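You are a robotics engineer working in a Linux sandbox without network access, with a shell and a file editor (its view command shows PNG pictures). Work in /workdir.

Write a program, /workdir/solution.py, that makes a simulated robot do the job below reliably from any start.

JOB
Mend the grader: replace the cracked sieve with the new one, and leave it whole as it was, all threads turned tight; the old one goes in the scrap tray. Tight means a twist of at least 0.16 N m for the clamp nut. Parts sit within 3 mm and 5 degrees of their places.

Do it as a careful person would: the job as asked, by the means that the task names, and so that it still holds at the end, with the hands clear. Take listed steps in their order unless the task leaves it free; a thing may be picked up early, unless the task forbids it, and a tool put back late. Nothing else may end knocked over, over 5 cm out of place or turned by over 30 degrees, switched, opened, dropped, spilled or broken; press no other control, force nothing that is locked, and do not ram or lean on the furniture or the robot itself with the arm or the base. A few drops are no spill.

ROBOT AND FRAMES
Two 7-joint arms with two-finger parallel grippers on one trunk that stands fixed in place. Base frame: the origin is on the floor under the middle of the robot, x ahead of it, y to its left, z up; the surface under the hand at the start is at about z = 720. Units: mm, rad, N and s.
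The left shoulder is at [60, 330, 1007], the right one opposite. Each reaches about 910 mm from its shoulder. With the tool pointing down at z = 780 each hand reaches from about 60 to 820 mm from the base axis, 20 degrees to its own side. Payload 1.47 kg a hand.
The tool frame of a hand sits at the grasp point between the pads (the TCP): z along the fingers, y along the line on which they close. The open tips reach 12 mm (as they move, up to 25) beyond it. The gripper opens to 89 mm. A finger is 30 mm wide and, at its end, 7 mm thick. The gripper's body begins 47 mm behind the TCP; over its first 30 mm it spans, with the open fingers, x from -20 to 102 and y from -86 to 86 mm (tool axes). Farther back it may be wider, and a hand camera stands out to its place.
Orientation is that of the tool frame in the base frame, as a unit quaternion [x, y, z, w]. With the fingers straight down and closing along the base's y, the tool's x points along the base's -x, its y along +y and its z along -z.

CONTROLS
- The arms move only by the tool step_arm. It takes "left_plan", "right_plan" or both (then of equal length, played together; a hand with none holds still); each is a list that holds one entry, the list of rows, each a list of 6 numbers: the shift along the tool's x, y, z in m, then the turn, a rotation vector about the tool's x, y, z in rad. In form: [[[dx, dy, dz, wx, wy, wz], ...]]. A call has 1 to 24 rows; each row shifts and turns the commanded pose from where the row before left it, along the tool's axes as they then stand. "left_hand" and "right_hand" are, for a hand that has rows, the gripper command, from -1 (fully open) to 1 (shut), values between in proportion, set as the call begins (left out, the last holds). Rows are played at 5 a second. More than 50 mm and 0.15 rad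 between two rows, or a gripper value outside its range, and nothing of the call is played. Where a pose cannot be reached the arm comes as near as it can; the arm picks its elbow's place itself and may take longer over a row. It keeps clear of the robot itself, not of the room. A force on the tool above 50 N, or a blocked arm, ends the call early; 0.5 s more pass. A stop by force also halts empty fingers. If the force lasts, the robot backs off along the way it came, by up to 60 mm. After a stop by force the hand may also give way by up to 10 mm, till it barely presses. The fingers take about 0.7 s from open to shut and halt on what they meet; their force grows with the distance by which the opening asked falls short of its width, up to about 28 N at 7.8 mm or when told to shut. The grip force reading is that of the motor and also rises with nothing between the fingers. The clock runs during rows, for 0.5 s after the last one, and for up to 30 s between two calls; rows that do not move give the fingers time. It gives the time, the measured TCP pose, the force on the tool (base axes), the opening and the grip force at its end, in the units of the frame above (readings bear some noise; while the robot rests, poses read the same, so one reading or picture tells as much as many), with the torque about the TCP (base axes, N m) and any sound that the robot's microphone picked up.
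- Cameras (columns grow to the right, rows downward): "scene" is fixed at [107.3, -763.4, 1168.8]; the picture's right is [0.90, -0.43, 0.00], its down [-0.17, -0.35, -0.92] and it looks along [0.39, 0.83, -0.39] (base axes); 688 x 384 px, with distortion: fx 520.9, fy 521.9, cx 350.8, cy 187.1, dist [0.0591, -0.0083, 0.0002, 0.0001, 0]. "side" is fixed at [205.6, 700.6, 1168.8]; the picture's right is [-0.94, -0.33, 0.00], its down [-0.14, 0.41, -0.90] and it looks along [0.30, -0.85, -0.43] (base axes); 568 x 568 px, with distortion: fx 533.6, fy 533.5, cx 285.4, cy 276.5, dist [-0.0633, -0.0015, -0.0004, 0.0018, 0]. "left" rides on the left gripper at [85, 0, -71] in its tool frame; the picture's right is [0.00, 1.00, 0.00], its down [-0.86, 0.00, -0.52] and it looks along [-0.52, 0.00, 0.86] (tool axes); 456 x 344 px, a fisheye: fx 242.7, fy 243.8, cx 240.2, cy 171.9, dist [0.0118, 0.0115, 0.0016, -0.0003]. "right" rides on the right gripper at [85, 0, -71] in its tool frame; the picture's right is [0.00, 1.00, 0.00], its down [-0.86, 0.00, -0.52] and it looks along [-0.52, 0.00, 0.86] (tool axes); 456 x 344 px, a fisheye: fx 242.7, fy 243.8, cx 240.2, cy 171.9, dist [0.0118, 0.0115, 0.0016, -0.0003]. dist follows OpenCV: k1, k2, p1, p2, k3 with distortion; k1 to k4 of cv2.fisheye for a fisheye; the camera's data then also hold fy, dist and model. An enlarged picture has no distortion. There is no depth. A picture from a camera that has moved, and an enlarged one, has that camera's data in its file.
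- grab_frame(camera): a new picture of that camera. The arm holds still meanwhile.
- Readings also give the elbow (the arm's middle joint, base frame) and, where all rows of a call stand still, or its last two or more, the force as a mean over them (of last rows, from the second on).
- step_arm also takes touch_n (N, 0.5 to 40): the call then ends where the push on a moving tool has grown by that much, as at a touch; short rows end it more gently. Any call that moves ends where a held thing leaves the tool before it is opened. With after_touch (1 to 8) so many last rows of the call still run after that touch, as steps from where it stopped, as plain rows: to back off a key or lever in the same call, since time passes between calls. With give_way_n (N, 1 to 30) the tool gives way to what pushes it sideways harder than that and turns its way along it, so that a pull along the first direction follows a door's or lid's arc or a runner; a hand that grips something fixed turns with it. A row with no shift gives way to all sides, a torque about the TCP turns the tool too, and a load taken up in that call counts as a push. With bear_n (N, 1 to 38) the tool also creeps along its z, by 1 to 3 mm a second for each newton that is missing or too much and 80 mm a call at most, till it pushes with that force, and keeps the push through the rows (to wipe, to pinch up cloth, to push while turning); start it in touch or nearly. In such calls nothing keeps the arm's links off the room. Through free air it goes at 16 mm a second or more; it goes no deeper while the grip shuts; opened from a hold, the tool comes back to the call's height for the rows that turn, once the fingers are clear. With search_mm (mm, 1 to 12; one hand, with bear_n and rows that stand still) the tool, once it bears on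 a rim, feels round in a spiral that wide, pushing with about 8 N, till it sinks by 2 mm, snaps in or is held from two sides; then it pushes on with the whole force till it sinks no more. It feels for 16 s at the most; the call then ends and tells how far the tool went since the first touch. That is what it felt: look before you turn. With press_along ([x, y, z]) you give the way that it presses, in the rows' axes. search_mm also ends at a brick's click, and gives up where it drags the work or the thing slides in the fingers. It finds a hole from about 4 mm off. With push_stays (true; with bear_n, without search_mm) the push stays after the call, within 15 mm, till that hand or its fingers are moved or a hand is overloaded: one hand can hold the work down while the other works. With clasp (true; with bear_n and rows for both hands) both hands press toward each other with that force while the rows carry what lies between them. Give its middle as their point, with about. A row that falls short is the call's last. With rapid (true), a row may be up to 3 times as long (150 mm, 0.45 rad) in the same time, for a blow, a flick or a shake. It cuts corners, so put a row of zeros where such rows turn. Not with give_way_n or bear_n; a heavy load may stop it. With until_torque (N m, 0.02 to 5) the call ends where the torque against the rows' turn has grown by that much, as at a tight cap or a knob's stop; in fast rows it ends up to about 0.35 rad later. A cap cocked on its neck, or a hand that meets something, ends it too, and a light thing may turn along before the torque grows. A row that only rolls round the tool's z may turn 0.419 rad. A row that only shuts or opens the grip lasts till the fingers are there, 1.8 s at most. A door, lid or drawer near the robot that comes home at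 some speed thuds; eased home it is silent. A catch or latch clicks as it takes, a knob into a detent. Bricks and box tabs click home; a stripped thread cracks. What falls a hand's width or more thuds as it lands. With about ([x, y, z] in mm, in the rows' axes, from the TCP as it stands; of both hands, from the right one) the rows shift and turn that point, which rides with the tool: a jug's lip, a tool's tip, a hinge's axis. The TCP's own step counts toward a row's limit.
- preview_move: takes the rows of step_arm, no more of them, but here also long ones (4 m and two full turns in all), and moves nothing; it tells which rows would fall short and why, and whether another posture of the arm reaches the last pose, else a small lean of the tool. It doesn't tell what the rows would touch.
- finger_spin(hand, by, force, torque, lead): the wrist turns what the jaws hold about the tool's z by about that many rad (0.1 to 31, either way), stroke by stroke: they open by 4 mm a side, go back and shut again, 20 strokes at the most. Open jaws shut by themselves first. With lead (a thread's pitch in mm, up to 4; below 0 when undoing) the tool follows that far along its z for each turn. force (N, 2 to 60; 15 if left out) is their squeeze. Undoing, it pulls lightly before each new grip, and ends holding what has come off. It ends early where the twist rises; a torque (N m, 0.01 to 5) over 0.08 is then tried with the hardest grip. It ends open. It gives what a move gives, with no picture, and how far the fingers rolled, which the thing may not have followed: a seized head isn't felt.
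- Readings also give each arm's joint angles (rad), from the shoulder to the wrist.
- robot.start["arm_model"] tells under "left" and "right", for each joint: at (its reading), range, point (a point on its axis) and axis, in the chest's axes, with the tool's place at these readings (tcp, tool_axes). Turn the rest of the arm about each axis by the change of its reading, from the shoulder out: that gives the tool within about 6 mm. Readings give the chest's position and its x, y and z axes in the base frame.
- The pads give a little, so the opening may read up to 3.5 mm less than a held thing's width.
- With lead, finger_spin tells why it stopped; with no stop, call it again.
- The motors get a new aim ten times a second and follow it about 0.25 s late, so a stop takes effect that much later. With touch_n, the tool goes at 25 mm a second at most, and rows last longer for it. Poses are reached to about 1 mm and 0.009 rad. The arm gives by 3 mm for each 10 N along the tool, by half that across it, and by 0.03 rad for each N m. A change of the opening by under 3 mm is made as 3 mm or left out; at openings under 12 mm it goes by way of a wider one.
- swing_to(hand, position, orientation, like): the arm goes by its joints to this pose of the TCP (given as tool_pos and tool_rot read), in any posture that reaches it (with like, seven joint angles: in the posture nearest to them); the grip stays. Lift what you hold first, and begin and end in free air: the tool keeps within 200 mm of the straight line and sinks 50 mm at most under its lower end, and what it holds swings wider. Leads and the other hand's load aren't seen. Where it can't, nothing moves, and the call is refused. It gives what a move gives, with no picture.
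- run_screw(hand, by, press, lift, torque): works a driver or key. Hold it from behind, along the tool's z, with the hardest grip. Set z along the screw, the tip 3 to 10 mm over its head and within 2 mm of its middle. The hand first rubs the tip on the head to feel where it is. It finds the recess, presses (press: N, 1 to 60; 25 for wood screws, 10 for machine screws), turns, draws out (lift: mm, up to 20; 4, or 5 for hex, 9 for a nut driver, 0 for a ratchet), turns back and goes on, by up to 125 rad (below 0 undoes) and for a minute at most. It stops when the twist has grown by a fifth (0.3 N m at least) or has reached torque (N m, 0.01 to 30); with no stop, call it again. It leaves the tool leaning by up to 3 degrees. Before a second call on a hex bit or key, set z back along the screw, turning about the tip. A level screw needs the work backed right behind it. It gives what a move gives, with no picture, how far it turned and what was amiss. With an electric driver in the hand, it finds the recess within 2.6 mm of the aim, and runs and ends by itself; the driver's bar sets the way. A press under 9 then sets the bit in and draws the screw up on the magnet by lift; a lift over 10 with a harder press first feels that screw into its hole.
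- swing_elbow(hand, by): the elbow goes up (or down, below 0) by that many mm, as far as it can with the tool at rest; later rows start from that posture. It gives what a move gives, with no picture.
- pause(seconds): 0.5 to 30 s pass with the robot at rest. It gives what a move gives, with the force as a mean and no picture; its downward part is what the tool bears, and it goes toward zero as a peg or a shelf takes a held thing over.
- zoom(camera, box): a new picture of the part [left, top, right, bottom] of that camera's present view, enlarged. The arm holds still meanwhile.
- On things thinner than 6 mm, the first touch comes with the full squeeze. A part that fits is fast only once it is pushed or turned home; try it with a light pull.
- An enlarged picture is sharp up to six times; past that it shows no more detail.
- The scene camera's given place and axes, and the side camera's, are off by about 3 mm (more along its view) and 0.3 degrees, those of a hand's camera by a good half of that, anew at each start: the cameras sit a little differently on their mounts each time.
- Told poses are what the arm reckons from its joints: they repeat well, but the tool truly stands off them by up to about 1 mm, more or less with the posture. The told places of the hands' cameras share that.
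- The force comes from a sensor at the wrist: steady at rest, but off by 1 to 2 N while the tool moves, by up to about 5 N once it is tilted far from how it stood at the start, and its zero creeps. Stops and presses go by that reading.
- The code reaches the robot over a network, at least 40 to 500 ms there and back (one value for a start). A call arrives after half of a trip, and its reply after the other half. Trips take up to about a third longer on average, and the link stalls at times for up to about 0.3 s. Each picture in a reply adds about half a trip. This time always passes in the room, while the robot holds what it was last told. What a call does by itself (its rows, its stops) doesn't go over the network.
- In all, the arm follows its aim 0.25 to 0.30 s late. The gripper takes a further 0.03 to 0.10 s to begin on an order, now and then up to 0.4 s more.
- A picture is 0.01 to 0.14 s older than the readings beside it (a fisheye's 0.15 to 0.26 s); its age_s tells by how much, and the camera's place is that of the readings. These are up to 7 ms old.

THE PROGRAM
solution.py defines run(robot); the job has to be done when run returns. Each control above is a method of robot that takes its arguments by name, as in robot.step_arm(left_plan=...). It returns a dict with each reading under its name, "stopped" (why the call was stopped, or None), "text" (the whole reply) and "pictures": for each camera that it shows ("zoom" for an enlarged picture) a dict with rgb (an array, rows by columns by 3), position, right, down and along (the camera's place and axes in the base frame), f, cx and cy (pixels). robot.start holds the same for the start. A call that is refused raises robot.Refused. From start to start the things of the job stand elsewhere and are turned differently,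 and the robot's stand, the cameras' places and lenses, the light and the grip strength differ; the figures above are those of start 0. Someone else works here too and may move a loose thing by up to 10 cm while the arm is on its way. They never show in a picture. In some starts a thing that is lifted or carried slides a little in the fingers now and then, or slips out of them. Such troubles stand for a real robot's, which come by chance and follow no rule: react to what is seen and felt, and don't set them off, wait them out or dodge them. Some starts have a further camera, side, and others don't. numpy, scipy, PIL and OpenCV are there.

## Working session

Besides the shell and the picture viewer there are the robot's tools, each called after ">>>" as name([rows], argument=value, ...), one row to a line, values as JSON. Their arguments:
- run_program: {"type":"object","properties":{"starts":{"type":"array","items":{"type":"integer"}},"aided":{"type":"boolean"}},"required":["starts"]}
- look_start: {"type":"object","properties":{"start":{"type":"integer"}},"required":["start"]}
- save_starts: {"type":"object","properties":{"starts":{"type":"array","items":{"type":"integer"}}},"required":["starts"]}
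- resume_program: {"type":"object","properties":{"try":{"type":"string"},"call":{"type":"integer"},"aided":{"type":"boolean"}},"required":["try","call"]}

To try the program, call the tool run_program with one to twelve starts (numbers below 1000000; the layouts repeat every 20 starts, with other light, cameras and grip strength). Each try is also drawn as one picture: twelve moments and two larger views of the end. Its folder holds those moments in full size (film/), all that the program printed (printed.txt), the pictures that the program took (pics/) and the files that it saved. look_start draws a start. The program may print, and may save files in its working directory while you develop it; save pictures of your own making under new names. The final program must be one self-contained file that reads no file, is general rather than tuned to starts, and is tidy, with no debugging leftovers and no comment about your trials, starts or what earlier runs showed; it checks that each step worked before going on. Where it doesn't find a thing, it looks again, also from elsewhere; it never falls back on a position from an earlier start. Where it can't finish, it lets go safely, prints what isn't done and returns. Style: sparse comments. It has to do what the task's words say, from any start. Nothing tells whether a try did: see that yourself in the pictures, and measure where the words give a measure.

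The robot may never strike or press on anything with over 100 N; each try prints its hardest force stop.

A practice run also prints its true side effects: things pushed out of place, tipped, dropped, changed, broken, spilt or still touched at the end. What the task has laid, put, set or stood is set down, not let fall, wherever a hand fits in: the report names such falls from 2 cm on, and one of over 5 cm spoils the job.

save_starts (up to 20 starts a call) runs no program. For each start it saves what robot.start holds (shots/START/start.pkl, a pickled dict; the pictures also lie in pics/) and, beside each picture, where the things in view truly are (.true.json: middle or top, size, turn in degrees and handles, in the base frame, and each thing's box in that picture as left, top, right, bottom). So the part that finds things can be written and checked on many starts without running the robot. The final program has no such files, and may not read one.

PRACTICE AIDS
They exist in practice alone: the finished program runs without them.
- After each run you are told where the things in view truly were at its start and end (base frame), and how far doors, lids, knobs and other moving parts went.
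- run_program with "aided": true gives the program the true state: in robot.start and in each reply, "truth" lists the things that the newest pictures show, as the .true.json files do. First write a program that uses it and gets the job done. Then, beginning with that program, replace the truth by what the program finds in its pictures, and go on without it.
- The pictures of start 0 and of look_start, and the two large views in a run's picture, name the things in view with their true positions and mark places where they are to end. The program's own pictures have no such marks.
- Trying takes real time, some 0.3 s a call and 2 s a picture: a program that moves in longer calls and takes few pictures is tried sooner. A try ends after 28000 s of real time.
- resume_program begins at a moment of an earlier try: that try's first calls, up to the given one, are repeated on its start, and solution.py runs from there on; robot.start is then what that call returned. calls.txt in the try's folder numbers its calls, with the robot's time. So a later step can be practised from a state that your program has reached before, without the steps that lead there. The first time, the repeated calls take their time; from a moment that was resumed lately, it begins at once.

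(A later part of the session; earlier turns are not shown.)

```bash
cd /workdir && ls && ls runs | tail -30 && wc -l src/*.py && cat src/d_job.py
```

```text
lib0.py
pics
runs
shots
solution.py
src
src_018
start0
tools
view
014_start0
015_start0
016_start0
017_start1
018_start0
018_start19
018_start3
018_start5
019_start5
020_start5
021_start10
021_start11
021_start2
021_start4
021_start6
021_start7
021_start8
021_start9
022_start4
023_start10
023_start11
023_start12
023_start13
023_start14
023_start15
023_start16
023_start17
023_start18
023_start4
023_start7
  315 src/a_vision.py
  109 src/b_find.py
  157 src/c_arm.py
  634 src/d_job.py
  126 src/z_dev.py
 1341 total


# ---------------------------------------------------------------- the job

POST = 150
PITCH = 1.25
LEAD_IN = 4
BODY = np.array([(x, y) for x in (-45, 0, 45) for y in (-88, 0, 88)] + [(x, y) for x in (80, 115) for y in (-35, 35)])


class Part:
    """seat: its foot above the table when on the post; width and depth: where the fingers take it."""

    def __init__(self, name, shape, seat=0, width=0, depth=0):
        self.name, self.shape, self.seat, self.width, self.depth = name, shape, seat, width, depth
        self.pose = self.spot = self.grip = None
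        self.on_post, self.yaw = False, None

    def around(self, margin):
        rim = ring(self.shape.radius + margin, 0, 12)
        return np.vstack([rim, rim + self.shape.height * UP]) + self.pose[:3]

    def note_grip(self, hand):
        self.grip = (self.pose[:3] - hand[:3]) @ axes_of(hand), axes_of(hand).T @ axes_of(self.pose)

    def carried_to(self, hand):
        self.pose = pose_of(hand[:3] + axes_of(hand) @ self.grip[0], axes_of(hand) @ self.grip[1])
        return self.pose

    def hand_for(self, place, yaw):
        """The hand's pose, at this yaw, that holds the part level at a place."""
        axes = rot(UP * (yaw + self.turn())) @ self.grip[1].T
        hand = pose_of(place[:3] - axes @ self.grip[0], axes)
        return np.array([*hand[:5], yaw])

    def turn(self):
        return pose_of(UP, self.grip[1])[5]

    def askew(self):
        """The turn that would bring it to the yaw that it is to have on the post."""
        return wrap(self.yaw - self.pose[5], self.shape.period or 2 * np.pi)


class Job:
    def __init__(self, robot):
        self.robot = robot
        self.arms = [Arm(robot, "left"), Arm(robot, "right")]
        self.table, self.axis = 720.0, None
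        self.nut = Part("clamp nut", NUT, 138.5, 40, 26.5)
        self.lid = Part("lid", LID, 110, 30, 36)
        self.red = Part("red sieve", RED, 89, 20, 31.5)
        self.old = Part("cracked sieve", YELLOW, 68, 20, 31.5)
        self.new = Part("new sieve", YELLOW, 68, 20, 33.5)
        self.tray = Part("scrap tray", TRAY)
        self.parts = [self.nut, self.lid, self.red, self.old, self.new]
        self.steps = [(self.nut, "table"), (self.lid, "table"), (self.red, "table"), (self.old, "tray"),
                      (self.new, "post"), (self.red, "post"), (self.lid, "post"), (self.nut, "post")]
        self.places = self.room = None

    def mend(self):
        self.survey()
        for k, arm in enumerate(self.fitters()):
            self.calibrate(arm, touch=k == 0)
        while self.steps:
            self.shift(*self.steps[0])
            self.steps.pop(0)
        self.inspect()
        for arm in self.arms:
            self.rest(arm)

    # ------------------------------------------------------------ getting about

    def rise(self, arm):
        if arm.aim[2] < self.table + POST + 42:
            arm.go(raised(arm.aim, self.table + POST + 50))

    def rest(self, arm):
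        if not arm.resting:
            self.rise(arm)
            place = arm.shoulder[:2] + (270, 100 * arm.side)
            arm.go(level(place, self.table + 280, arm.yaw_at(place)))
            if arm.crooked() > 0.3:
                arm.straighten()
            arm.resting = True

    def travel(self, arm, goal):
        """Over the post's height to a pose, with the other arm out of the way."""
        for other in self.arms:
            if other is not arm:
                self.rest(other)
        if apart(arm.aim, goal) > 20 or abs(arm.aim[5] - goal[5]) > 0.3:
            self.rise(arm)
            if goal[2] < self.table + POST + 36:
                arm.go(raised(goal, self.table + POST + 50))
        arm.go(goal)

    def fitters(self):
        """The arms that reach the grader, the nearer one last."""
        return sorted((a for a in self.arms if a.distance(self.axis) < REACH), key=lambda a: -a.distance(self.axis))

    def carrier(self, *places):
        arm = min(self.arms, key=lambda a: max(a.distance(p) for p in places))
        return arm if max(arm.distance(p) for p in places) < REACH else None

    def free_yaw(self, arm, place, turn=None):
        """A yaw that keeps the gripper's body off the stack and, turned further by turn, suits the post."""
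        def cost(wrist):
            yaw = arm.yaw_at(place, wrist)
            body = place[:2] + BODY @ (rot(UP * yaw) @ FLIP)[:2, :2].T
            crowded = np.maximum(0, 80 - apart(body, self.axis)).sum() * (apart(place, self.axis) > 20)
            cells = np.clip(np.rint((body - self.places[0, 0, :2]) / 3).astype(int), 0, len(self.room) - 1)
            behind = np.sum((self.room[tuple(cells.T)] == 0) & (body[:, 0] > self.axis[0] + 40)
                            & (apart(body, self.axis) > 100))
            blocked = turn is not None and not WRIST[0] < arm.wrist_for(self.axis, yaw + turn) < WRIST[1]
            return abs(wrist - 0.9) + 0.3 * crowded + behind + 100 * blocked

        return arm.yaw_at(place, min(np.arange(*WRIST, 0.075), key=cost))

    # ------------------------------------------------------------ finding things

    def overview(self, place, height=290):
        """A wide picture round a place from the nearer arm."""
        arm = min(self.arms, key=lambda a: a.distance(place))
        place = place - (70, 0)
        place = arm.shoulder[:2] + (place - arm.shoulder[:2]) * min(1, 600 / arm.distance(place))
        wrist = arm.wrist_for(place, 0)
        self.travel(arm, level(place, self.table + height, arm.yaw_at(place, wrist if 0.45 < wrist < 2 else 0.45)))
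        return arm.look()

    def fixed_views(self):
        return [View(self.robot.grab_frame(camera=name)["pictures"][name])
                for name in self.robot.start["pictures"] if name not in ("left", "right")]

    def find_axis(self, views):
        for place in ((500, 0), (500, 250), (500, -250), (650, 0), None):
            axis, score = find_grader(views, self.table)
            if score > 0.6:
                return self.set_axis(axis)
            if place:
                views = [self.overview(np.array(place, float))] + self.fixed_views()
        raise Unfinished("the grader was not found")

    def set_axis(self, axis):
        self.axis = np.array(axis[:2])
        for part in self.parts:
            if part.on_post:
                part.pose = level(self.axis, self.table + part.seat, 0 if part.pose is None else part.pose[5])

    def survey(self):
        for part in self.parts[:4]:
            part.on_post = True
        self.find_axis([arm.lens for arm in self.arms]
                       + [View(p) for name, p in self.robot.start["pictures"].items() if name not in ("left", "right")])
        views = [self.overview(self.axis + (-40, side * 170)) for side in (1, -1)]
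        self.places, self.room = bare_table(views, self.axis, self.table)
        for thing in (self.tray, self.new):
            self.find(thing, views)

    def spot_in(self, view, thing, near, span):
        """Look for a loose thing in a view; on success its pose is brought up to date."""
        others = [p for p in self.parts if p is not thing and p.pose is not None and not p.on_post]
        avoid = [(p.pose, 60) for p in others if p.shape is thing.shape]
        options = [(near, span, self.table, avoid + [(self.axis, 50 + thing.shape.radius)])]
        if thing is not self.tray and apart(near, self.axis) < span and thing.pose is not None:
            options.append((self.axis, 6, self.table + thing.seat, []))
        pose, score = max((seek(view, thing.shape, *option) for option in options), key=lambda found: found[1])
        if score < 0.7:
            return False
        if thing.shape.form is plain and thing.pose is not None:
            pose[5] = thing.pose[5]
        thing.pose, thing.on_post = pose, pose[2] > self.table + 20
        return True

    def find(self, thing, views=()):
        """Find a loose thing: in the given views, round its last place, then all over the table."""
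        if any(self.spot_in(view, thing, self.axis, 450)
               for view in sorted(views, key=lambda v: v.eye[1] * (-1 if thing is self.tray else 1))):
            return
        last = self.axis if thing.pose is None else thing.pose[:2]
        for offset, span in (((0, 0), 130), ((60, 0), 190), ((-40, 150), 450), ((-40, -150), 450),
                             ((100, 150), 450), ((100, -150), 450), ((0, 320), 450), ((0, -320), 450)):
            view = self.overview(last + offset, 240 if span < 200 else 290)
            if self.spot_in(view, thing, last, span):
                return
        raise Unfinished(f"the {thing.name} was not found")

    def plan_spots(self):
        """Places for the parts that have yet to come off, the largest first."""
        waiting = [part for part in (self.lid, self.red, self.nut) if (part, "table") in self.steps]
        for part in waiting:
            part.spot = None
        for part in waiting:
            part.spot = self.free_spot(part, self.fitters())

    def free_spot(self, part, arms, every=False):
        """A bare place on the table that one of the arms reaches, or every one of them."""
        room = self.room.copy()
        for other in self.parts + [self.tray]:
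            for place in (other.spot, None if other.on_post else other.pose):
                if other is not part and place is not None:
                    room = np.minimum(room, apart(self.places, place) - min(other.shape.radius, 90) - 4)
        room = np.minimum(room, apart(self.places, self.axis) - 74)
        need = max(part.shape.radius, 45)
        distances = [arm.distance(self.places) for arm in arms]
        distance = np.max(distances, 0) if every else np.min(distances, 0)
        worth = (np.minimum(room, need + 16) - 0.03 * apart(self.places, self.axis)
                 - 0.1 * np.clip(self.places[..., 0] - self.axis[0], 0, 120) - 0.2 * np.maximum(0, distance - 590))
        worth[(room < need - 2) | (distance > REACH - 10)] = -np.inf
        if not np.isfinite(worth.max()):
            raise Unfinished(f"there is no room to set the {part.name} down")
        return self.places.reshape(-1, 3)[worth.argmax(), :2]

    # ------------------------------------------------------------ measuring

    def column(self):
        return [(COLUMN, level(self.axis, self.table))]

    def base_points(self, arm):
        return level(self.axis, self.table)[:3] + ring(80, 0, 24)

    def sight_post(self, view, blockers=(), reaches=(5, 2.5, 1.5)):
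        """Bring the post's place up to date by the base plate."""
        pose, share = fit(view, BASE, level(self.axis, self.table), [5, 5, 0, 0, 0, 0],
                          self.column() + list(blockers), reaches)
        if share > 0.5:
            self.set_axis(pose)
        return share > 0.5

    def calibrate(self, arm, touch):
        """Views from all round the stack give its axis and the camera's true mount; a touch gives the table."""
        for _ in range(3):
            views = []
            for wrist in (4.9, 2.8, 0.9):
                self.travel(arm, level(self.axis, self.table + POST + 45, arm.yaw_at(self.axis, wrist)))
                views.append(arm.look(np.vstack([self.base_points(arm), self.lid.around(12)])))
            found = [seek(view, NUT, self.axis, 30, self.nut.pose[2]) for view in views]
            nut = max(found, key=lambda f: f[1])[0]
            self.set_axis(np.median([f[0] for f in found], 0))
            self.nut.pose[5] = nut[5]
            fix, poses, share = self.fit_stack(views, 3 if touch else 0.1)
            if share > 0.45:
                break
            self.find_axis([self.overview(self.axis)] + self.fixed_views())
        else:
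            raise Unfinished("the grader could not be measured")
        self.table = poses[0][2]
        self.set_axis(poses[0])
        if touch:
            top = self.nut.pose[2] + 20 + fingertip(0)
            arm.go(level(self.axis, top + 8, arm.aim[5]))
            arm.set_opening(0)
            if not arm.feel(top - 6, 1.0, 2) and abs(arm.pose()[2] - top) < 5:
                self.table += arm.pose()[2] - top
            arm.go(raised(arm.aim, top + 15))
            arm.set_opening(89)
            self.set_axis(self.axis)
            fix, poses, share = self.fit_stack(views, 0.1)
            self.set_axis(poses[0])
        arm.fix = fix

    def fit_stack(self, views, rise):
        nut = [(NUT, self.nut.pose)]
        return fit_mount(views, [(BASE, level(self.axis, self.table), 0.05, self.column()),
                                 (LID, self.lid.pose, 0.5, nut), (NUT, self.nut.pose, 0.05, ())], rise)

    def sight(self, arm, part):
        """Measure a part at rest under the hand. Gives how far it is from where it was believed to be."""
        before = part.pose.copy()
        points = part.around(12)
        view = arm.look(np.vstack([points, self.base_points(arm)]) if part.on_post else points)
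        if part.on_post:
            if not self.sight_post(view):
                self.find_axis([self.overview(self.axis)] + self.fixed_views())
                return np.inf
            guess = part.pose.copy()
        else:
            guess = seek(view, part.shape, before, 14, before[2])[0]
        if part is self.nut:
            guess[5] = seek(view, NUT, guess, 2, guess[2])[0][5]
            heights = [self.table + part.seat, self.table + POST - LEAD_IN] if part.on_post else [guess[2]]
            pose, share = max((fit(view, NUT, raised(guess, z), [3, 3, 0.1, 0, 0, 0.2]) for z in heights),
                              key=lambda found: found[1])
        else:
            guess[3:] = before[3:]
            pose, share = best_fit(view, part.shape, guess, [3, 3, 1, 0.02, 0.02, 0])
        if share < 0.45:
            raise Lost(f"the {part.name} is not where it was")
        if part.shape.holes:
            yaw, match = hole_yaw(view, part.shape, pose)
            pose[5] = yaw if match > 0.4 else pose[5]
        part.pose = pose
        return apart(pose, before)

    def sight_held(self, arm, part, also=()):
        """Measure how a part sits in the fingers. Gives the view, and whether that was clear."""
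        hand = arm.pose()
        guess = part.carried_to(hand)
        view = arm.look(np.vstack([part.around(8), *also]))
        if part is self.nut:
            starts = [guess + level((0, 0), drop, turn) for drop in (0, -6) for turn in (0, -0.35, 0.35)]
            pose, share = max((fit(view, NUT, start, [2, 2, 2, 0.02, 0.02, 0.2]) for start in starts),
< truncated lines 349-356 >
...t.pose = pose
            part.note_grip(hand)
        return view, share > 0.4

    # ------------------------------------------------------------ handling

    def shift(self, part, goal):
        """Bring a part to the table, the tray or the post, finding it again whenever it gets away."""
        astray = False
        for _ in range(12):
            try:
                if astray:
                    self.let_go()
                    self.find(part)
                    astray = False
                if goal == "table" and not part.on_post or goal == "tray" and self.in_tray(part):
                    return
                if goal == "table":
                    self.plan_spots()
                arm = self.carrier(part.pose, {"table": part.spot, "tray": self.tray.pose, "post": self.axis}[goal])
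                if arm is None:
                    self.hand_over(part)
                    continue
                self.take(arm, part, goal == "post")
                if goal == "table":
                    self.park(arm, part)
                elif goal == "tray":
                    self.scrap(arm, part)
                elif self.mount(arm, part):
                    return
            except Lost as why:
                print(f"Looking again: {why}.")
                astray = True
        raise Unfinished(f"the {part.name} could not be brought to the {goal}")

    def in_tray(self, part):
        offset = (part.pose - self.tray.pose)[:3] @ axes_of(self.tray.pose)
        return np.abs(offset[:2]).max() < 25 and offset[2] < 9 and lean_of(part.pose) < 0.1

    def hand_over(self, part):
        arm = self.carrier(part.pose)
        if arm is None:
            raise Unfinished(f"the {part.name} is out of reach")
        part.spot = self.free_spot(part, self.arms, every=True)
        self.take(arm, part, False)
        self.park(arm, part)

    def take(self, arm, part, for_post):
        opening, yaw = part.width + 28, None
        if arm.crooked() > 0.9:
            self.rest(arm)
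        for _ in range(5):
            turn = part.yaw - part.pose[5] if for_post and part.yaw is not None else None
            best = self.free_yaw(arm, part.pose, turn)
            yaw = best if yaw is None or abs(best - yaw) > 0.1 else yaw
            top = self.table + POST if part.on_post else part.pose[2] + part.shape.height
            self.travel(arm, level(part.pose, max(top + 38, part.pose[2] + 65), yaw))
            if abs(arm.read("opening") - opening) > 4:
                arm.set_opening(opening)
            moved = self.sight(arm, part)
            turn = part.yaw - part.pose[5] if for_post and part.yaw is not None else None
            if moved < 6 and abs(self.free_yaw(arm, part.pose, turn) - yaw) <= 0.1:
                break
        else:
            raise Lost(f"the {part.name} would not keep its place")
        if part.on_post and part.yaw is None and part is not self.nut:
            part.yaw = part.pose[5]
            if part is self.old:
                self.new.yaw = part.yaw
        lean = part.pose[3:5] if lean_of(part.pose) > 0.04 and not part.on_post else (0, 0)
        hand = np.array([*part.pose[:3] + part.depth * axes_of([0, 0, 0, *lean, 0])[:, 2], *lean, yaw])
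        if part.on_post:
            hand[:3] = *self.axis, max(self.table + part.seat + part.depth, self.table + POST - PALM - 2)
        arm.go(raised(hand, arm.aim[2]))
        if not (arm.feel(hand[2] + 7, 5, 4) and arm.feel(hand[2])):
            if arm.aim[2] > hand[2] + 4.5:
                raise Lost(f"the fingers met something above the {part.name}")
            arm.go(raised(arm.aim, arm.aim[2] + 0.8))
        if self.sight(arm, part) > 3:
            raise Lost(f"the {part.name} has moved")
        if not -4 < arm.set_opening(0) - part.width < 3:
            arm.set_opening(opening)
            raise Lost(f"the fingers did not get the {part.name}")
        part.note_grip(arm.pose())
        arm.held = part
        if part.on_post:
            if part is self.nut:
                self.unscrew(arm)
            clear = arm.aim[2] + POST - part.seat + 8
            if not (arm.feel(arm.aim[2] + 7, 1.5, 5) and arm.feel(clear, 5, 6)):
                raise Lost(f"the {part.name} sticks on the post")
        part.on_post = False

    def release(self, arm, part, pose):
        """Let go of a part that should now rest at a pose, draw back and see where it is."""
        arm.held, part.pose, part.spot = None, pose, None
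        arm.set_opening(part.width + 20)
        arm.go(raised(arm.aim, max(arm.aim[2] + 35, self.table + POST + 40 if part.on_post else 0)))
        self.sight(arm, part)

    def set_down(self, arm, part, place, floor, slack):
        """Lower a part till it stands at the floor's height and let go. False if it meets something else."""
        hand = part.hand_for(level(place, floor), arm.aim[5])
        arm.go(raised(hand, arm.aim[2]))
        touched = not (arm.feel(hand[2] + slack + 6, 5, 4) and arm.feel(hand[2] - 8))
        if touched and abs(arm.aim[2] - hand[2]) < slack:
            self.release(arm, part, level(place, floor, part.carried_to(arm.pose())[5]))
            return True
        arm.go(raised(arm.aim, hand[2] + 50))
        return False

    def park(self, arm, part):
        for attempt in range(5):
            if part.spot is None or arm.distance(part.spot) > REACH:
                part.spot = self.free_spot(part, [arm])
            spot = part.spot
            self.travel(arm, part.hand_for(level(spot, self.table + 45), self.free_yaw(arm, spot)))
            _, clear = self.sight_held(arm, part)
            if self.set_down(arm, part, spot, self.table, 4 if clear and attempt < 2 else 14):
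                return
            self.room = np.minimum(self.room, np.maximum(0, apart(self.places, spot) - 20))
            part.spot = None
        raise Unfinished(f"the {part.name} could not be set down")

    def scrap(self, arm, part):
        tray = self.tray
        for _ in range(4):
            self.travel(arm, part.hand_for(level(tray.pose, self.table + 175), self.free_yaw(arm, tray.pose)))
            held = [(part.shape, part.carried_to(arm.pose()))]
            pose, score = seek(arm.look(), TRAY, tray.pose, 130, self.table, blockers=held)
            if score < 0.6 or arm.distance(pose) > REACH:
                break
            tray.pose = pose
            self.travel(arm, part.hand_for(level(pose, self.table + 50), self.free_yaw(arm, pose)))
            view, clear = self.sight_held(arm, part, [tray.around(5)])
            pose, share = fit(view, TRAY, pose, [5, 5, 0, 0, 0, 0.1], [(part.shape, part.pose)], (7, 3, 1.5))
            if share > 0.4:
                tray.pose = pose
                if self.set_down(arm, part, pose, self.table + 4, 4 if clear else 14):
                    return
        self.park(arm, part)
        self.find(tray)

    def mount(self, arm, part):
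        """Thread a held part on the post and seat it. False if it has to be done over."""
        if not self.thread_on(arm, part):
            self.park(arm, part)
            return False
        part.on_post = True
        home = level(self.axis, self.table + part.seat)
        if part is self.nut:
            tight = self.screw_on(arm)
            self.release(arm, part, home)
            return tight
        self.seat(arm, part)
        for _ in range(2 if part.shape.holes else 0):
            self.sight_held(arm, part)
            if not 0.035 < abs(part.askew()) < 0.3:
                break
            arm.go(arm.aim + level((0, 0), 8, part.askew()))
            self.seat(arm, part)
        home[5] = part.carried_to(arm.pose())[5]
        self.release(arm, part, home)
        return abs(part.pose[2] - home[2]) < 2.5 and abs(part.askew()) < 0.08

    def thread_on(self, arm, part):
        """Bring the post's tip into the bore of a held part."""
        entry = LEAD_IN - 1.5 if part is self.nut else 9
        for attempt in range(4):
            wrist = 0.9 if part.yaw is None else arm.wrist_for(self.axis, part.yaw - part.turn())
            if not self.line_up(arm, part, wrist):
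                return False
            hand = part.hand_for(level(self.axis, self.table + POST), arm.aim[5])
            arm.go(raised(hand, hand[2] + 4))
            arm.feel(hand[2] - entry - 4)
            if attempt and arm.aim[2] > hand[2] - entry:
                arm.step([[0] * 6] * 3, bear_n=5, search_mm=3)
                arm.aim = arm.pose()
            if arm.aim[2] < hand[2] - entry:
                return True
            arm.go(raised(arm.aim, hand[2] + 12))
        return False

    def line_up(self, arm, part, wrist):
        """Hover over the post till one picture shows both the part and the base as expected."""
        for _ in range(5):
            if arm.distance(self.axis) > REACH + 15:
                return False
            yaw = arm.yaw_at(self.axis, wrist)
            hand = part.hand_for(level(self.axis, self.table + POST + 14), yaw)
            self.travel(arm, hand)
            view, clear = self.sight_held(arm, part, [self.base_points(arm)])
            if not clear or lean_of(pose_of(UP, part.grip[1])) > 0.15:
                return False
            if not self.sight_post(view, [(part.shape, part.pose)]):
                self.find_axis([arm.look()] + self.fixed_views())
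                continue
            if part.yaw is not None:
                yaw += wrap(part.yaw - part.turn() - yaw, part.shape.period or 2 * np.pi)
                wrist += arm.side * (yaw - arm.yaw_at(self.axis, wrist))
                if not WRIST[0] - 0.25 < wrist < WRIST[1] + 0.25:
                    return False
            better = part.hand_for(level(self.axis, self.table + POST + 14), yaw)
            if np.linalg.norm(better[:3] - hand[:3]) < 2.5 and np.linalg.norm(better[3:] - hand[3:]) < 0.04:
                if abs(better[5] - hand[5]) > 0.01:
                    arm.go(better)
                return True
        return False

    def seat(self, arm, part):
        """Down the post till the part rests, or the palm is just above the post's tip."""
        hand = part.hand_for(level(self.axis, self.table + part.seat), arm.aim[5])
        lowest = max(hand[2] - 3, self.table + POST - PALM + 1)
        for nudge in np.vstack([ring(0, 0, 2), ring(0.8, 0, 4)]):
            near = arm.aim[2] < hand[2] + 12 or arm.feel(hand[2] + 10, 5, 4)
            if near and (arm.feel(lowest) or arm.aim[2] < hand[2] + 2.5):
                return
            arm.go(np.array([*(hand[:2] + nudge[:2]), arm.aim[2] + 2, *hand[3:]]))
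        raise Lost(f"the {part.name} does not go down the post")

    # ------------------------------------------------------------ the thread

    def regrip(self, arm, roll, foot):
        """Open, roll the wrist to this angle and take the nut again, its foot being at that height."""
        arm.held = None
        arm.set_opening(self.nut.width + 14)
        arm.twist(-arm.side * (roll - arm.roll()))
        arm.aim[2] = arm.pose()[2]
        arm.go(level(self.axis, self.table + foot + self.nut.depth, arm.aim[5]))
        if not -4 < arm.set_opening(0) - self.nut.width < 3:
            raise Lost("the fingers did not get the clamp nut")
        arm.held = self.nut

    def press(self, arm, depth):
        """Bearing down keeps the grader from turning on the table."""
        arm.follow([raised(arm.aim, arm.aim[2] - depth)] * 2)

    def unscrew(self, arm):
        foot, free = self.nut.pose[2] - self.table, POST - LEAD_IN
        for stroke in range(14):
            self.regrip(arm, -2.45 * arm.side, min(foot, free))
            turned = 0
            if stroke == 0:
                self.press(arm, 5)
                turned = arm.twist(-0.9, stride=0.1)
                self.press(arm, -5)
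            turned += arm.twist(-4.8 - turned, PITCH)
            foot -= turned * PITCH / (2 * np.pi)
            if foot > free + 1 and self.lifts_off(arm):
                return
        raise Unfinished("the clamp nut does not come off")

    def lifts_off(self, arm):
        """Pull the nut up a little. If its thread still holds, the hand feels the grader's weight."""
        free = POST - LEAD_IN
        arm.held = None
        arm.set_opening(self.nut.width + 14)
        empty = arm.weigh()
        self.regrip(arm, -2.2, free)
        self.nut.pose = level(self.axis, self.table + free)
        self.nut.note_grip(arm.pose())
        self.press(arm, -4)
        if arm.weigh() < empty + 2.5:
            return True
        self.press(arm, 4)
        return False

    def screw_on(self, arm):
        """Run the nut down and tighten it. False if it does not come to bear on the lid."""
        seat, foot = self.nut.seat, POST - LEAD_IN
        for _ in range(14):
            self.regrip(arm, 2.45 * arm.side, max(foot, seat))
            foot -= arm.twist(4.8, PITCH / 2, 0.3, until_torque=0.1) * PITCH / (2 * np.pi)
            if arm.reply["stopped"] and foot < seat + 2.5:
                break
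        else:
            return False
        for _ in range(4):
            self.tighten(arm, 1.1, 0.3)
            self.tighten(arm, 0.25, 0.4)
            if self.tighten(arm, 0.25, 0.25) < 0.15:
                return True
        raise Unfinished("the clamp nut does not hold the twist")

    def tighten(self, arm, angle, torque):
        self.regrip(arm, 0.6 * arm.side, self.nut.seat)
        self.press(arm, 7)
        return arm.twist(angle, stride=0.05, until_torque=torque)

    # ------------------------------------------------------------ ending

    def inspect(self):
        """The cracked sieve has to be in the tray still."""
        self.steps = [(self.old, "tray")]
        view = self.overview(self.tray.pose[:2])
        for thing in (self.tray, self.old):
            if not self.spot_in(view, thing, thing.pose[:2], 30):
                self.find(thing)
        self.shift(*self.steps[0])
        self.steps = []

    def let_go(self):
        """Set down whatever is held, on the post if it is there, and draw the hands up."""
        for arm in self.arms:
            part = arm.held
            if part and arm.read("opening") > part.width - 8 and not part.on_post:
                with suppress(Unfinished, Lost):
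                    self.park(arm, part)
            if arm.held:
                arm.held = None
                if arm.read("opening") > part.width - 8:
                    arm.feel(self.table + part.depth - 8, 3, 3)
                arm.set_opening(part.width + 20)
            self.rise(arm)


def run(robot):
    job = Job(robot)
    try:
        job.mend()
        print("The grader is mended.")
    except (Unfinished, Lost, robot.Refused) as why:
        print(f"Stopped: {why}.")
        print("Not done: " + ", ".join(f"{part.name} to the {goal}" for part, goal in job.steps))
        with suppress(Unfinished, Lost, robot.Refused):
            job.let_go()
```

```bash
cd /workdir && cat src/c_arm.py
```

```text
# ---------------------------------------------------------------- arms

FLIP = np.diag([-1.0, 1.0, -1.0])
REACH = 680
PALM = 46
WRIST = (0.45, 5.4)


class Unfinished(Exception):
    """The job can't go on."""


class Lost(Exception):
    """A part is not where it should be, on its seat or in the fingers."""


def raised(pose, z):
    return np.array([*pose[:2], z, *pose[3:]])


class Arm:
    """One arm. Its poses are written like a part's: zero lean points the fingers straight down."""

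    def __init__(self, robot, name):
        self.robot, self.name, self.side = robot, name, 1 if name == "left" else -1
        self.reply = start = robot.start
        self.shoulder = start["chest position"] + start["arm_model"][name]["point"][0] @ np.array(start["chest axes"])
        self.fix = np.zeros(6)
        self.lens = View(start["pictures"][name], tool=self.tool())
        self.mount = (self.lens.eye - self.tool()[0]) @ self.tool()[1]
        self.aim = level((0, 0), 0, self.yaw_at(self.read("tool_pos"), np.pi + self.roll()))
        self.aim = self.pose()
        self.held, self.resting = None, False

    def read(self, key):
        return np.array(self.reply[f"{self.name}_{key}"], float)

    def roll(self):
        return self.read("joint angles")[6]

    def tool(self):
        return self.read("tool_pos"), Rotation.from_quat(self.read("tool_rot")).as_matrix(), self.read("opening")

    def pose(self):
        position, axes, _ = self.tool()
        pose = pose_of(position, axes @ FLIP)
        pose[5] = self.aim[5] + wrap(pose[5] - self.aim[5])
        return pose

    def bearing(self, place):
        return np.arctan2(place[1] - self.shoulder[1], place[0] - self.shoulder[0])

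    def yaw_at(self, place, wrist=0.9):
        """The yaw there with the wrist this far from the end of its travel."""
        return self.bearing(place) + self.side * wrist

    def wrist_for(self, place, yaw):
        return self.side * (yaw - self.bearing(place)) % (2 * np.pi)

    def distance(self, place):
        return apart(place, self.shoulder)

    def step(self, rows, **options):
        self.reply = self.robot.step_arm(**{f"{self.name}_plan": [np.array(rows, float).tolist()]}, **options)
        self.resting = False
        return not self.reply["stopped"]

    def set_opening(self, width):
        self.step([[0] * 6], **{f"{self.name}_hand": float(np.clip(1 - width / 44.4, -1, 1))})
        return self.read("opening")

    def follow(self, poses, **options):
        """Go through the poses, one a row. False if something stopped the arm."""
        for first in range(0, len(poses), 24):
            path = [self.aim, *poses[first:first + 24]]
            frames = [axes_of(pose) @ FLIP for pose in path]
            rows = [[*(b[:3] - a[:3]) @ axes / 1000, *rotvec(axes.T @ turned)]
                    for a, b, axes, turned in zip(path, path[1:], frames, frames[1:])]
            if not self.step(rows, **options):
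                here = self.pose()
                self.aim = min(path, key=lambda pose: np.abs(pose - here) @ [1, 1, 1, 99, 99, 99])
                self.aim = raised(self.aim, here[2]) if apart(self.aim, here) < 1.5 else here
                self.aim[5] = here[5]
                self.check_hold()
                return False
            self.aim = np.array(path[-1])
        self.check_hold()
        return True

    def check_hold(self):
        if self.held and self.read("opening") < self.held.width - 8:
            self.held.carried_to(self.pose())
            raise Lost(f"the {self.held.name} has left the fingers")

    def go(self, goal):
        """A move through free air that eases in and out."""
        for _ in range(3):
            change = goal - self.aim
            rows = max(np.linalg.norm(change[:3]) / (30 if self.held else 45), np.linalg.norm(change[3:]) / 0.14)
            n = int(rows) + 3 if rows > 0.3 else 1
            speeds = np.minimum(np.minimum(np.arange(1, n + 1), np.arange(n, 0, -1)), 2)
            shares = [*np.cumsum(speeds) / speeds.sum(), 1, 1]
            if not self.follow([self.aim + share * change for share in shares]):
                raise Lost(f"the {self.name} arm was stopped on its way")
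            error = self.pose() - goal
            if np.linalg.norm(error[:3]) < 2.5 and np.linalg.norm(error[3:]) < 0.03:
                self.aim = goal + 0.4 * error
                return
            self.aim = self.pose()
        raise Lost(f"the {self.name} arm can't reach {np.round(goal[:3])}")

    def crooked(self):
        return abs(self.read("joint angles")[2])

    def straighten(self):
        """Bring the elbow back over the forearm, so that the shoulder stays clear of its limits."""
        like = [-self.side * self.bearing(self.aim), -0.7, 0, 2.5, 0, 1.3, self.wrist_for(self.aim, self.aim[5]) - np.pi]
        turn = Rotation.from_matrix(axes_of(self.aim) @ FLIP).as_quat()
        with suppress(self.robot.Refused):
            self.reply = self.robot.swing_to(hand=self.name, position=self.aim[:3].tolist(),
                                             orientation=turn.tolist(), like=[float(q) for q in like])

    def weigh(self):
        """The mean downward pull on the tool."""
        self.step([[0] * 6] * 4)
        return -self.read("mean force")[2]

    def feel(self, z, stride=1.2, force=3):
        """Straight up or down to a height. False if it meets something first."""
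        n = int(abs(z - self.aim[2]) / stride) + 1
        return self.follow([raised(self.aim, h) for h in np.linspace(self.aim[2], z, n + 1)[1:]], touch_n=force)

    def twist(self, angle, pitch=0.0, stride=0.4, **options):
        """Roll clockwise as seen from above, following a thread. Gives the angle turned."""
        before, roll, n = self.aim[5], self.roll(), int(abs(angle) / stride) + 1
        if self.step([[0, 0, pitch * angle / n / (2000 * np.pi), 0, 0, angle / n]] * n, **options):
            self.aim = self.aim - level((0, 0), pitch * angle / (2 * np.pi), angle)
        else:
            self.aim[5] += self.side * (self.roll() - roll)
            self.aim = self.pose()
        return before - self.aim[5]

    def look(self, points=None):
        """The hand camera's whole view, or the part of it round these points."""
        position, axes, _ = tool = self.tool()
        if points is None:
            picture = self.robot.grab_frame(camera=self.name)["pictures"][self.name]
        else:
            uv = self.lens.project((points - position) @ axes @ self.lens.tool[1].T + self.lens.tool[0])
            size = np.array(self.lens.rgb.shape[1::-1])
            low = np.clip(uv.min(0), 0, size - 40)
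            box = [*low, *np.clip(uv.max(0), low + 40, size)]
            picture = self.robot.zoom(camera=self.name, box=[int(v) for v in box])["pictures"]["zoom"]
        # The camera's place is reckoned from the tool's, so that eye and hand agree.
        return View({**picture, "position": position + axes @ self.mount}, self.fix, tool)
```

```bash
cd /workdir && cat src/a_vision.py
```

```text
"""Replace the cracked sieve of the button grader.

Units are mm and rad in the base frame. The pose of a part is
[x, y, z of the middle of its foot, lean about x, lean about y, yaw].
"""
from contextlib import suppress

import cv2
import numpy as np
from scipy.optimize import least_squares
from scipy.spatial.transform import Rotation

UP = np.array([0.0, 0.0, 1.0])


def rot(vector):
    return cv2.Rodrigues(np.array(vector, float))[0]


def rotvec(matrix):
    return Rotation.from_matrix(matrix).as_rotvec()


def wrap(angle, period=2 * np.pi):
    return (angle + period / 2) % period - period / 2


def unit(v):
    return v / np.linalg.norm(v, axis=-1, keepdims=True)


def apart(a, b):
    return np.linalg.norm(np.asarray(a)[..., :2] - np.asarray(b)[..., :2], axis=-1)


def level(xy, z, yaw=0.0):
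    return np.array([xy[0], xy[1], z, 0.0, 0.0, yaw])


def axes_of(pose):
    return rot([pose[3], pose[4], 0]) @ rot(UP * pose[5])


def pose_of(position, axes):
    lean = np.cross(UP, axes[:, 2])
    lean *= np.arctan2(np.linalg.norm(lean), axes[2, 2]) / max(np.linalg.norm(lean), 1e-12)
    flat = rot(-lean) @ axes
    return np.array([*position, lean[0], lean[1], np.arctan2(flat[1, 0], flat[0, 0])])


def lean_of(pose):
    return np.hypot(pose[3], pose[4])


def ring(radius, z=0.0, n=48, phase=0.0):
    a = phase + np.arange(n) * 2 * np.pi / n
    return np.column_stack([radius * np.cos(a), radius * np.sin(a), np.full(n, float(z))])


def disc(radius, step):
    g = np.arange(-(radius // step), radius // step + 1) * step
    x, y = np.meshgrid(g, g)
    keep = np.hypot(x, y) <= radius
    return np.column_stack([x[keep], y[keep], np.zeros(keep.sum())])


def fingertip(opening):
    """How far the tips reach beyond the TCP."""
    return np.interp(opening, [0, 20, 30, 40, 60, 89], [24.5, 25.5, 25, 24.4, 21.4, 12.7])


# ---------------------------------------------------------------- pictures

def tint(colours, name):
    r, g, b = colours[..., 0], colours[..., 1], colours[..., 2]
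    if name == "yellow":
        return np.minimum(r, g) - b
    if name == "red":
        return r - np.maximum(g, b)
    if name == "green":
        return g - np.maximum(r, b)
    if name == "blue":
        return b - np.maximum(r, g)
    if name == "cream":
        return 3 * g - 2 * b
    return -(r + g + b) / 3


class View:
    """A picture with its camera. fix corrects the mount; tool is (position, axes, opening)."""

    def __init__(self, picture, fix=np.zeros(6), tool=None):
        self.picture, self.tool = picture, tool
        self.rgb = cv2.GaussianBlur(np.asarray(picture["rgb"], np.float32), (0, 0), 0.7)
        self.log = np.log(self.rgb + 10)
        self.eye, self.axes = self.mounted(fix)

    def mounted(self, fix):
        told = np.column_stack([self.picture[k] for k in ("right", "down", "along")])
        return self.picture["position"] + told @ fix[:3], told @ rot(fix[3:])

    def project(self, points, plain=False):
        pic = self.picture
        x, y, z = np.moveaxis((points - self.eye) @ self.axes, -1, 0)
        k = pic.get("dist")
        if pic.get("model") == "fisheye" and not plain:
            r = np.hypot(x, y) + 1e-9
            t = np.arctan2(r, z)
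            s = t * np.polyval([k[3], k[2], k[1], k[0], 1], np.minimum(t, 1.5) ** 2) / r
            u, v = x * s, y * s
        else:
            u, v = x / np.maximum(z, 1e-3), y / np.maximum(z, 1e-3)
            if k is not None and not plain:
                q = np.minimum(u * u + v * v, 2)
                s = np.polyval([k[4], k[1], k[0], 1], q)
                u, v = (u * s + 2 * k[2] * u * v + k[3] * (q + 2 * u * u),
                        v * s + 2 * k[3] * u * v + k[2] * (q + 2 * v * v))
        return np.stack([pic["f"] * u + pic["cx"], pic.get("fy", pic["f"]) * v + pic["cy"]], -1)

    def sample(self, image, points):
        """Values of the image at the points; NaN outside it."""
        uv = np.clip(self.project(points), -9, 9999).astype(np.float32)
        flat = uv.reshape(-1, 2)
        rows = np.resize(flat, (-(-len(flat) // 1024), 1024, 2))
        got = cv2.remap(image, rows, None, cv2.INTER_LINEAR, borderValue=(np.nan,) * 3)
        return got.reshape(-1, *image.shape[2:])[:len(flat)].reshape(*uv.shape[:-1], *image.shape[2:])

    def fingers_hide(self, points):
        hidden = np.zeros(points.shape[:-1], bool)
        if self.tool is not None:
            position, axes, opening = self.tool
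            eye, ray = (self.eye - position) @ axes, (points - self.eye) @ axes
            tip = fingertip(opening)
            for x in (17, 0, -17):
                t = (x - eye[0]) / np.minimum(ray[..., 0], -1e-6)
                out, z = np.abs(eye[1] + t * ray[..., 1]) - opening / 2, eye[2] + t * ray[..., 2]
                hidden |= (z < tip + 2) & (out > -2) & (out < 16 + 1.5 * np.maximum(0, tip - 30 - z))
                hidden |= z < -42
        return hidden


# ---------------------------------------------------------------- shapes

def plain(angle):
    return 1.0


def lobed(angle):
    return 1 + 0.0675 * (np.cos(6 * angle) - 1)


def square(angle):
    return (np.cos(angle) ** 16 + np.sin(angle) ** 16) ** (-1 / 16)


class Shape:
    """Rings of (inner radius, outer radius, foot, top), the first one the widest, with rows of holes in a floor."""

    def __init__(self, colour, contrast, rings, holes=(), form=plain, period=0.0, bore=None):
        self.colour, self.contrast, self.rings, self.holes = colour, contrast, rings, holes
        self.form, self.period, self.bore = form, period, bore
        _, radius, self.low, self.high = rings[0]
        self.height = max(r[3] for r in rings)
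        self.rim = ring(radius, 0, 120)
        self.rim *= np.reshape(self.swell(self.rim), (-1, 1))
        self.radius = np.linalg.norm(self.rim, axis=1).max()
        loops = [self.rim + self.high * UP, self.rim + self.low * UP]
        for count, radius, size in holes:
            loops += [middle + ring(size / 2, z, 14) for middle in ring(radius, 0, count) for z in (0, 3)]
        self.points = np.vstack(loops)
        self.tangents = unit(np.vstack([np.roll(p, -1, 0) - np.roll(p, 1, 0) for p in loops]))
        self.on_rim = np.arange(len(self.points)) < 2 * len(self.rim)

    def swell(self, p):
        return self.form(np.arctan2(p[..., 1], p[..., 0]))

    def pierced(self, p, yaw=0.0):
        r, angle = np.hypot(p[..., 0], p[..., 1]), np.arctan2(p[..., 1], p[..., 0]) - yaw
        inside = np.zeros(angle.shape, bool)
        for count, radius, size in self.holes:
            a = wrap(angle, 2 * np.pi / count)
            inside |= np.hypot(r * np.cos(a) - radius, r * np.sin(a)) < size / 2
        return inside

    def hit(self, eye, points, floor=True):
        """Whether the rays from the eye through the points meet the shape (in its own frame)."""
        ray = points - eye
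        ray = ray / np.minimum(ray[:, 2:], -1e-6)
        met = np.zeros(len(points), bool)
        for inner, outer, foot, top in self.rings:
            if floor or top > 3:
                levels = np.linspace(foot, top, int((top - foot) / 1.5) + 2)
                p = eye + (levels - eye[2])[:, None, None] * ray
                r = np.hypot(p[..., 0], p[..., 1]) / self.swell(p)
                solid = (r >= inner) & (r <= outer)
                met |= (solid & ~self.pierced(p) if top <= 3 else solid).any(0)
        return met

    def hides(self, pose, eye, points):
        axes = axes_of(pose)
        return self.hit((eye - pose[:3]) @ axes, (points - pose[:3]) @ axes)


SIEVE_RINGS = [(53, 56, 6, 27), (49, 52.5, 0, 9), (0, 50, 0, 3), (0, 10, 0, 20)]
YELLOW = Shape("yellow", 0.3, SIEVE_RINGS, [(13, 38.8, 16), (6, 20.3, 16)], period=2 * np.pi)
RED = Shape("red", 0.3, SIEVE_RINGS, [(10, 36.7, 20)], period=np.pi / 5)
LID = Shape("cream", 0.08, [(0, 56, 6, 9.7), (0, 52.5, 0, 6), (0, 15, 9, 28)], bore=(5.7, 28))
NUT = Shape("dark", 0.5, [(0, 20, 4, 19), (0, 13, 0, 4)], form=lobed, period=np.pi / 3)
BASE = Shape("dark", 0.3, [(0, 70, 0, 10)])
COLUMN = Shape("dark", 0.3, [(0, 57, 12, 120)])
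TRAY = Shape("dark", 0.15, [(75, 80, 0, 35), (0, 78, 0, 4)], form=square, period=np.pi / 2)


def outline(view, shape, pose, blockers=()):
    """The visible silhouette: indices of the shape's points, and outward directions in its frame."""
    axes = axes_of(pose)
    eye = (view.eye - pose[:3]) @ axes
    side = unit(np.cross(shape.points - eye, shape.tangents))
    a, b = shape.hit(eye, shape.points + 0.3 * side), shape.hit(eye, shape.points - 0.3 * side)
    out = np.where(a[:, None], -side, side)
    keep = a != b
    for shift in (-2, 2):
        p = (shape.points + shift * out) @ axes.T + pose[:3]
        keep &= np.isfinite(view.sample(view.rgb[..., 0], p)) & ~view.fingers_hide(p)
        for other, other_pose in blockers:
            keep &= ~other.hides(other_pose, view.eye, p)
    return np.flatnonzero(keep), out[keep]


def trace(view, shape, pose, reach, blockers=(), rim_only=False):
    """Edges near the silhouette, as model points and the planes (camera frame) they should lie in."""
    index, out = outline(view, shape, pose, blockers)
    if rim_only:
        index, out = index[shape.on_rim[index]], out[shape.on_rim[index]]
    if len(index) < 8:
        return np.zeros((0, 3)), np.zeros((0, 3)), 0
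    axes = axes_of(pose)
    p = shape.points[index] @ axes.T + pose[:3]
    out, along = out @ axes.T, shape.tangents[index] @ axes.T
    s = np.arange(-reach - 0.5, reach + 0.55, 0.1)
    lines = p[:, None] + s[:, None] * out[:, None]
    image = tint(view.rgb, shape.colour)
    profile = np.mean([view.sample(image, lines + d * along[:, None]) for d in (-0.7, 0, 0.7)], 0)
    drop = np.nan_to_num(profile[:, :-6] - profile[:, 6:])
    drop = cv2.GaussianBlur(drop.astype(np.float32), (7, 1), 1.5)
    peak = drop.argmax(1)
    strength = drop.max(1)
    good = (peak > 0) & (peak < drop.shape[1] - 1) & (strength > max(0.8, 0.15 * np.median(strength)))
    seen = p + s[peak + 3][:, None] * out
    planes = unit(np.cross(seen - view.eye, along)) @ view.axes
    return shape.points[index][good], planes[good], len(index)


def misses(points, planes, pose, eye, axes):
    return (((points @ axes_of(pose).T + pose[:3] - eye) @ axes) * planes).sum(1)


def softened(errors, reach):
    e = errors / (reach / 6)
    return np.sign(e) * np.sqrt(np.log1p(e * e))


def fit(view, shape, pose, sigma, blockers=(), reaches=(4, 2, 1.2), rim_only=False):
    """Refine a pose; sigma is how well each of its values is known. Also gives the share of edges that agree."""
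    start, sigma = np.array(pose, float), np.maximum(sigma, 1e-6)
    pose, share = start, 0.0
    for reach in reaches:
        points, planes, count = trace(view, shape, pose, reach, blockers, rim_only)
        if len(points) < 8:
            return start, 0.0

        def errors(x):
            return np.append(softened(misses(points, planes, start + x * sigma, view.eye, view.axes), reach), x)

        pose = start + least_squares(errors, (pose - start) / sigma, max_nfev=30).x * sigma
        share = np.sum(np.abs(misses(points, planes, pose, view.eye, view.axes)) < 0.5) / count
    return pose, share


def best_fit(view, shape, pose, sigma):
    """A shining wall can pass for the rim, so the fit is begun in several ways."""
    flat = fit(view, shape, pose, np.multiply(sigma, [1, 1, 0, 0, 0, 0]), (), (5, 2.5), True)[0]
    ways = [(flat, (2, 1.2)), (pose, (3, 1.5, 1.2)), (pose, (7, 3, 1.5, 1.2))]
    return max((fit(view, shape, start, sigma, (), reaches, True) for start, reaches in ways), key=lambda f: f[1])


def fit_mount(views, items, rise):
    """Correct a hand camera's mount from views all round parts on one axis.

    items are (shape, pose, play, blockers); rise is how well their height is known.
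    Gives the correction, the poses and the share of edges that agree in the worst view.
    """
    sigma = np.array([9, 9, rise] + [2] * 3 + [0.003] * 3
                     + [s for item in items for s in (item[2], item[2], 0.2, 0.2)])

    def unpack(x):
        x = x * sigma
        return x[3:9], [item[1] + level(x[:2] + own[:2], x[2] + own[2], own[3])
                        for item, own in zip(items, x[9:].reshape(-1, 4))]

    def gaps(x):
        fix, poses = unpack(x)
        return [np.concatenate([misses(*edges[:2], pose, *view.mounted(fix)) for edges, pose in zip(row, poses)])
                for view, row in zip(views, seen)]

    x = np.zeros(len(sigma))
    for reach in (5, 3, 1.5, 1.2):
        fix, poses = unpack(x)
        for view in views:
            view.eye, view.axes = view.mounted(fix)
        seen = [[trace(view, item[0], pose, reach, item[3], True) for item, pose in zip(items, poses)]
                for view in views]
        x = least_squares(lambda x: np.append(0.3 * softened(np.concatenate(gaps(x)), reach), x), x, max_nfev=30).x
    shares = [np.sum(np.abs(e) < 0.5) / max(1, sum(edges[2] for edges in row)) for e, row in zip(gaps(x), seen)]
    return (*unpack(x), min(shares))
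```

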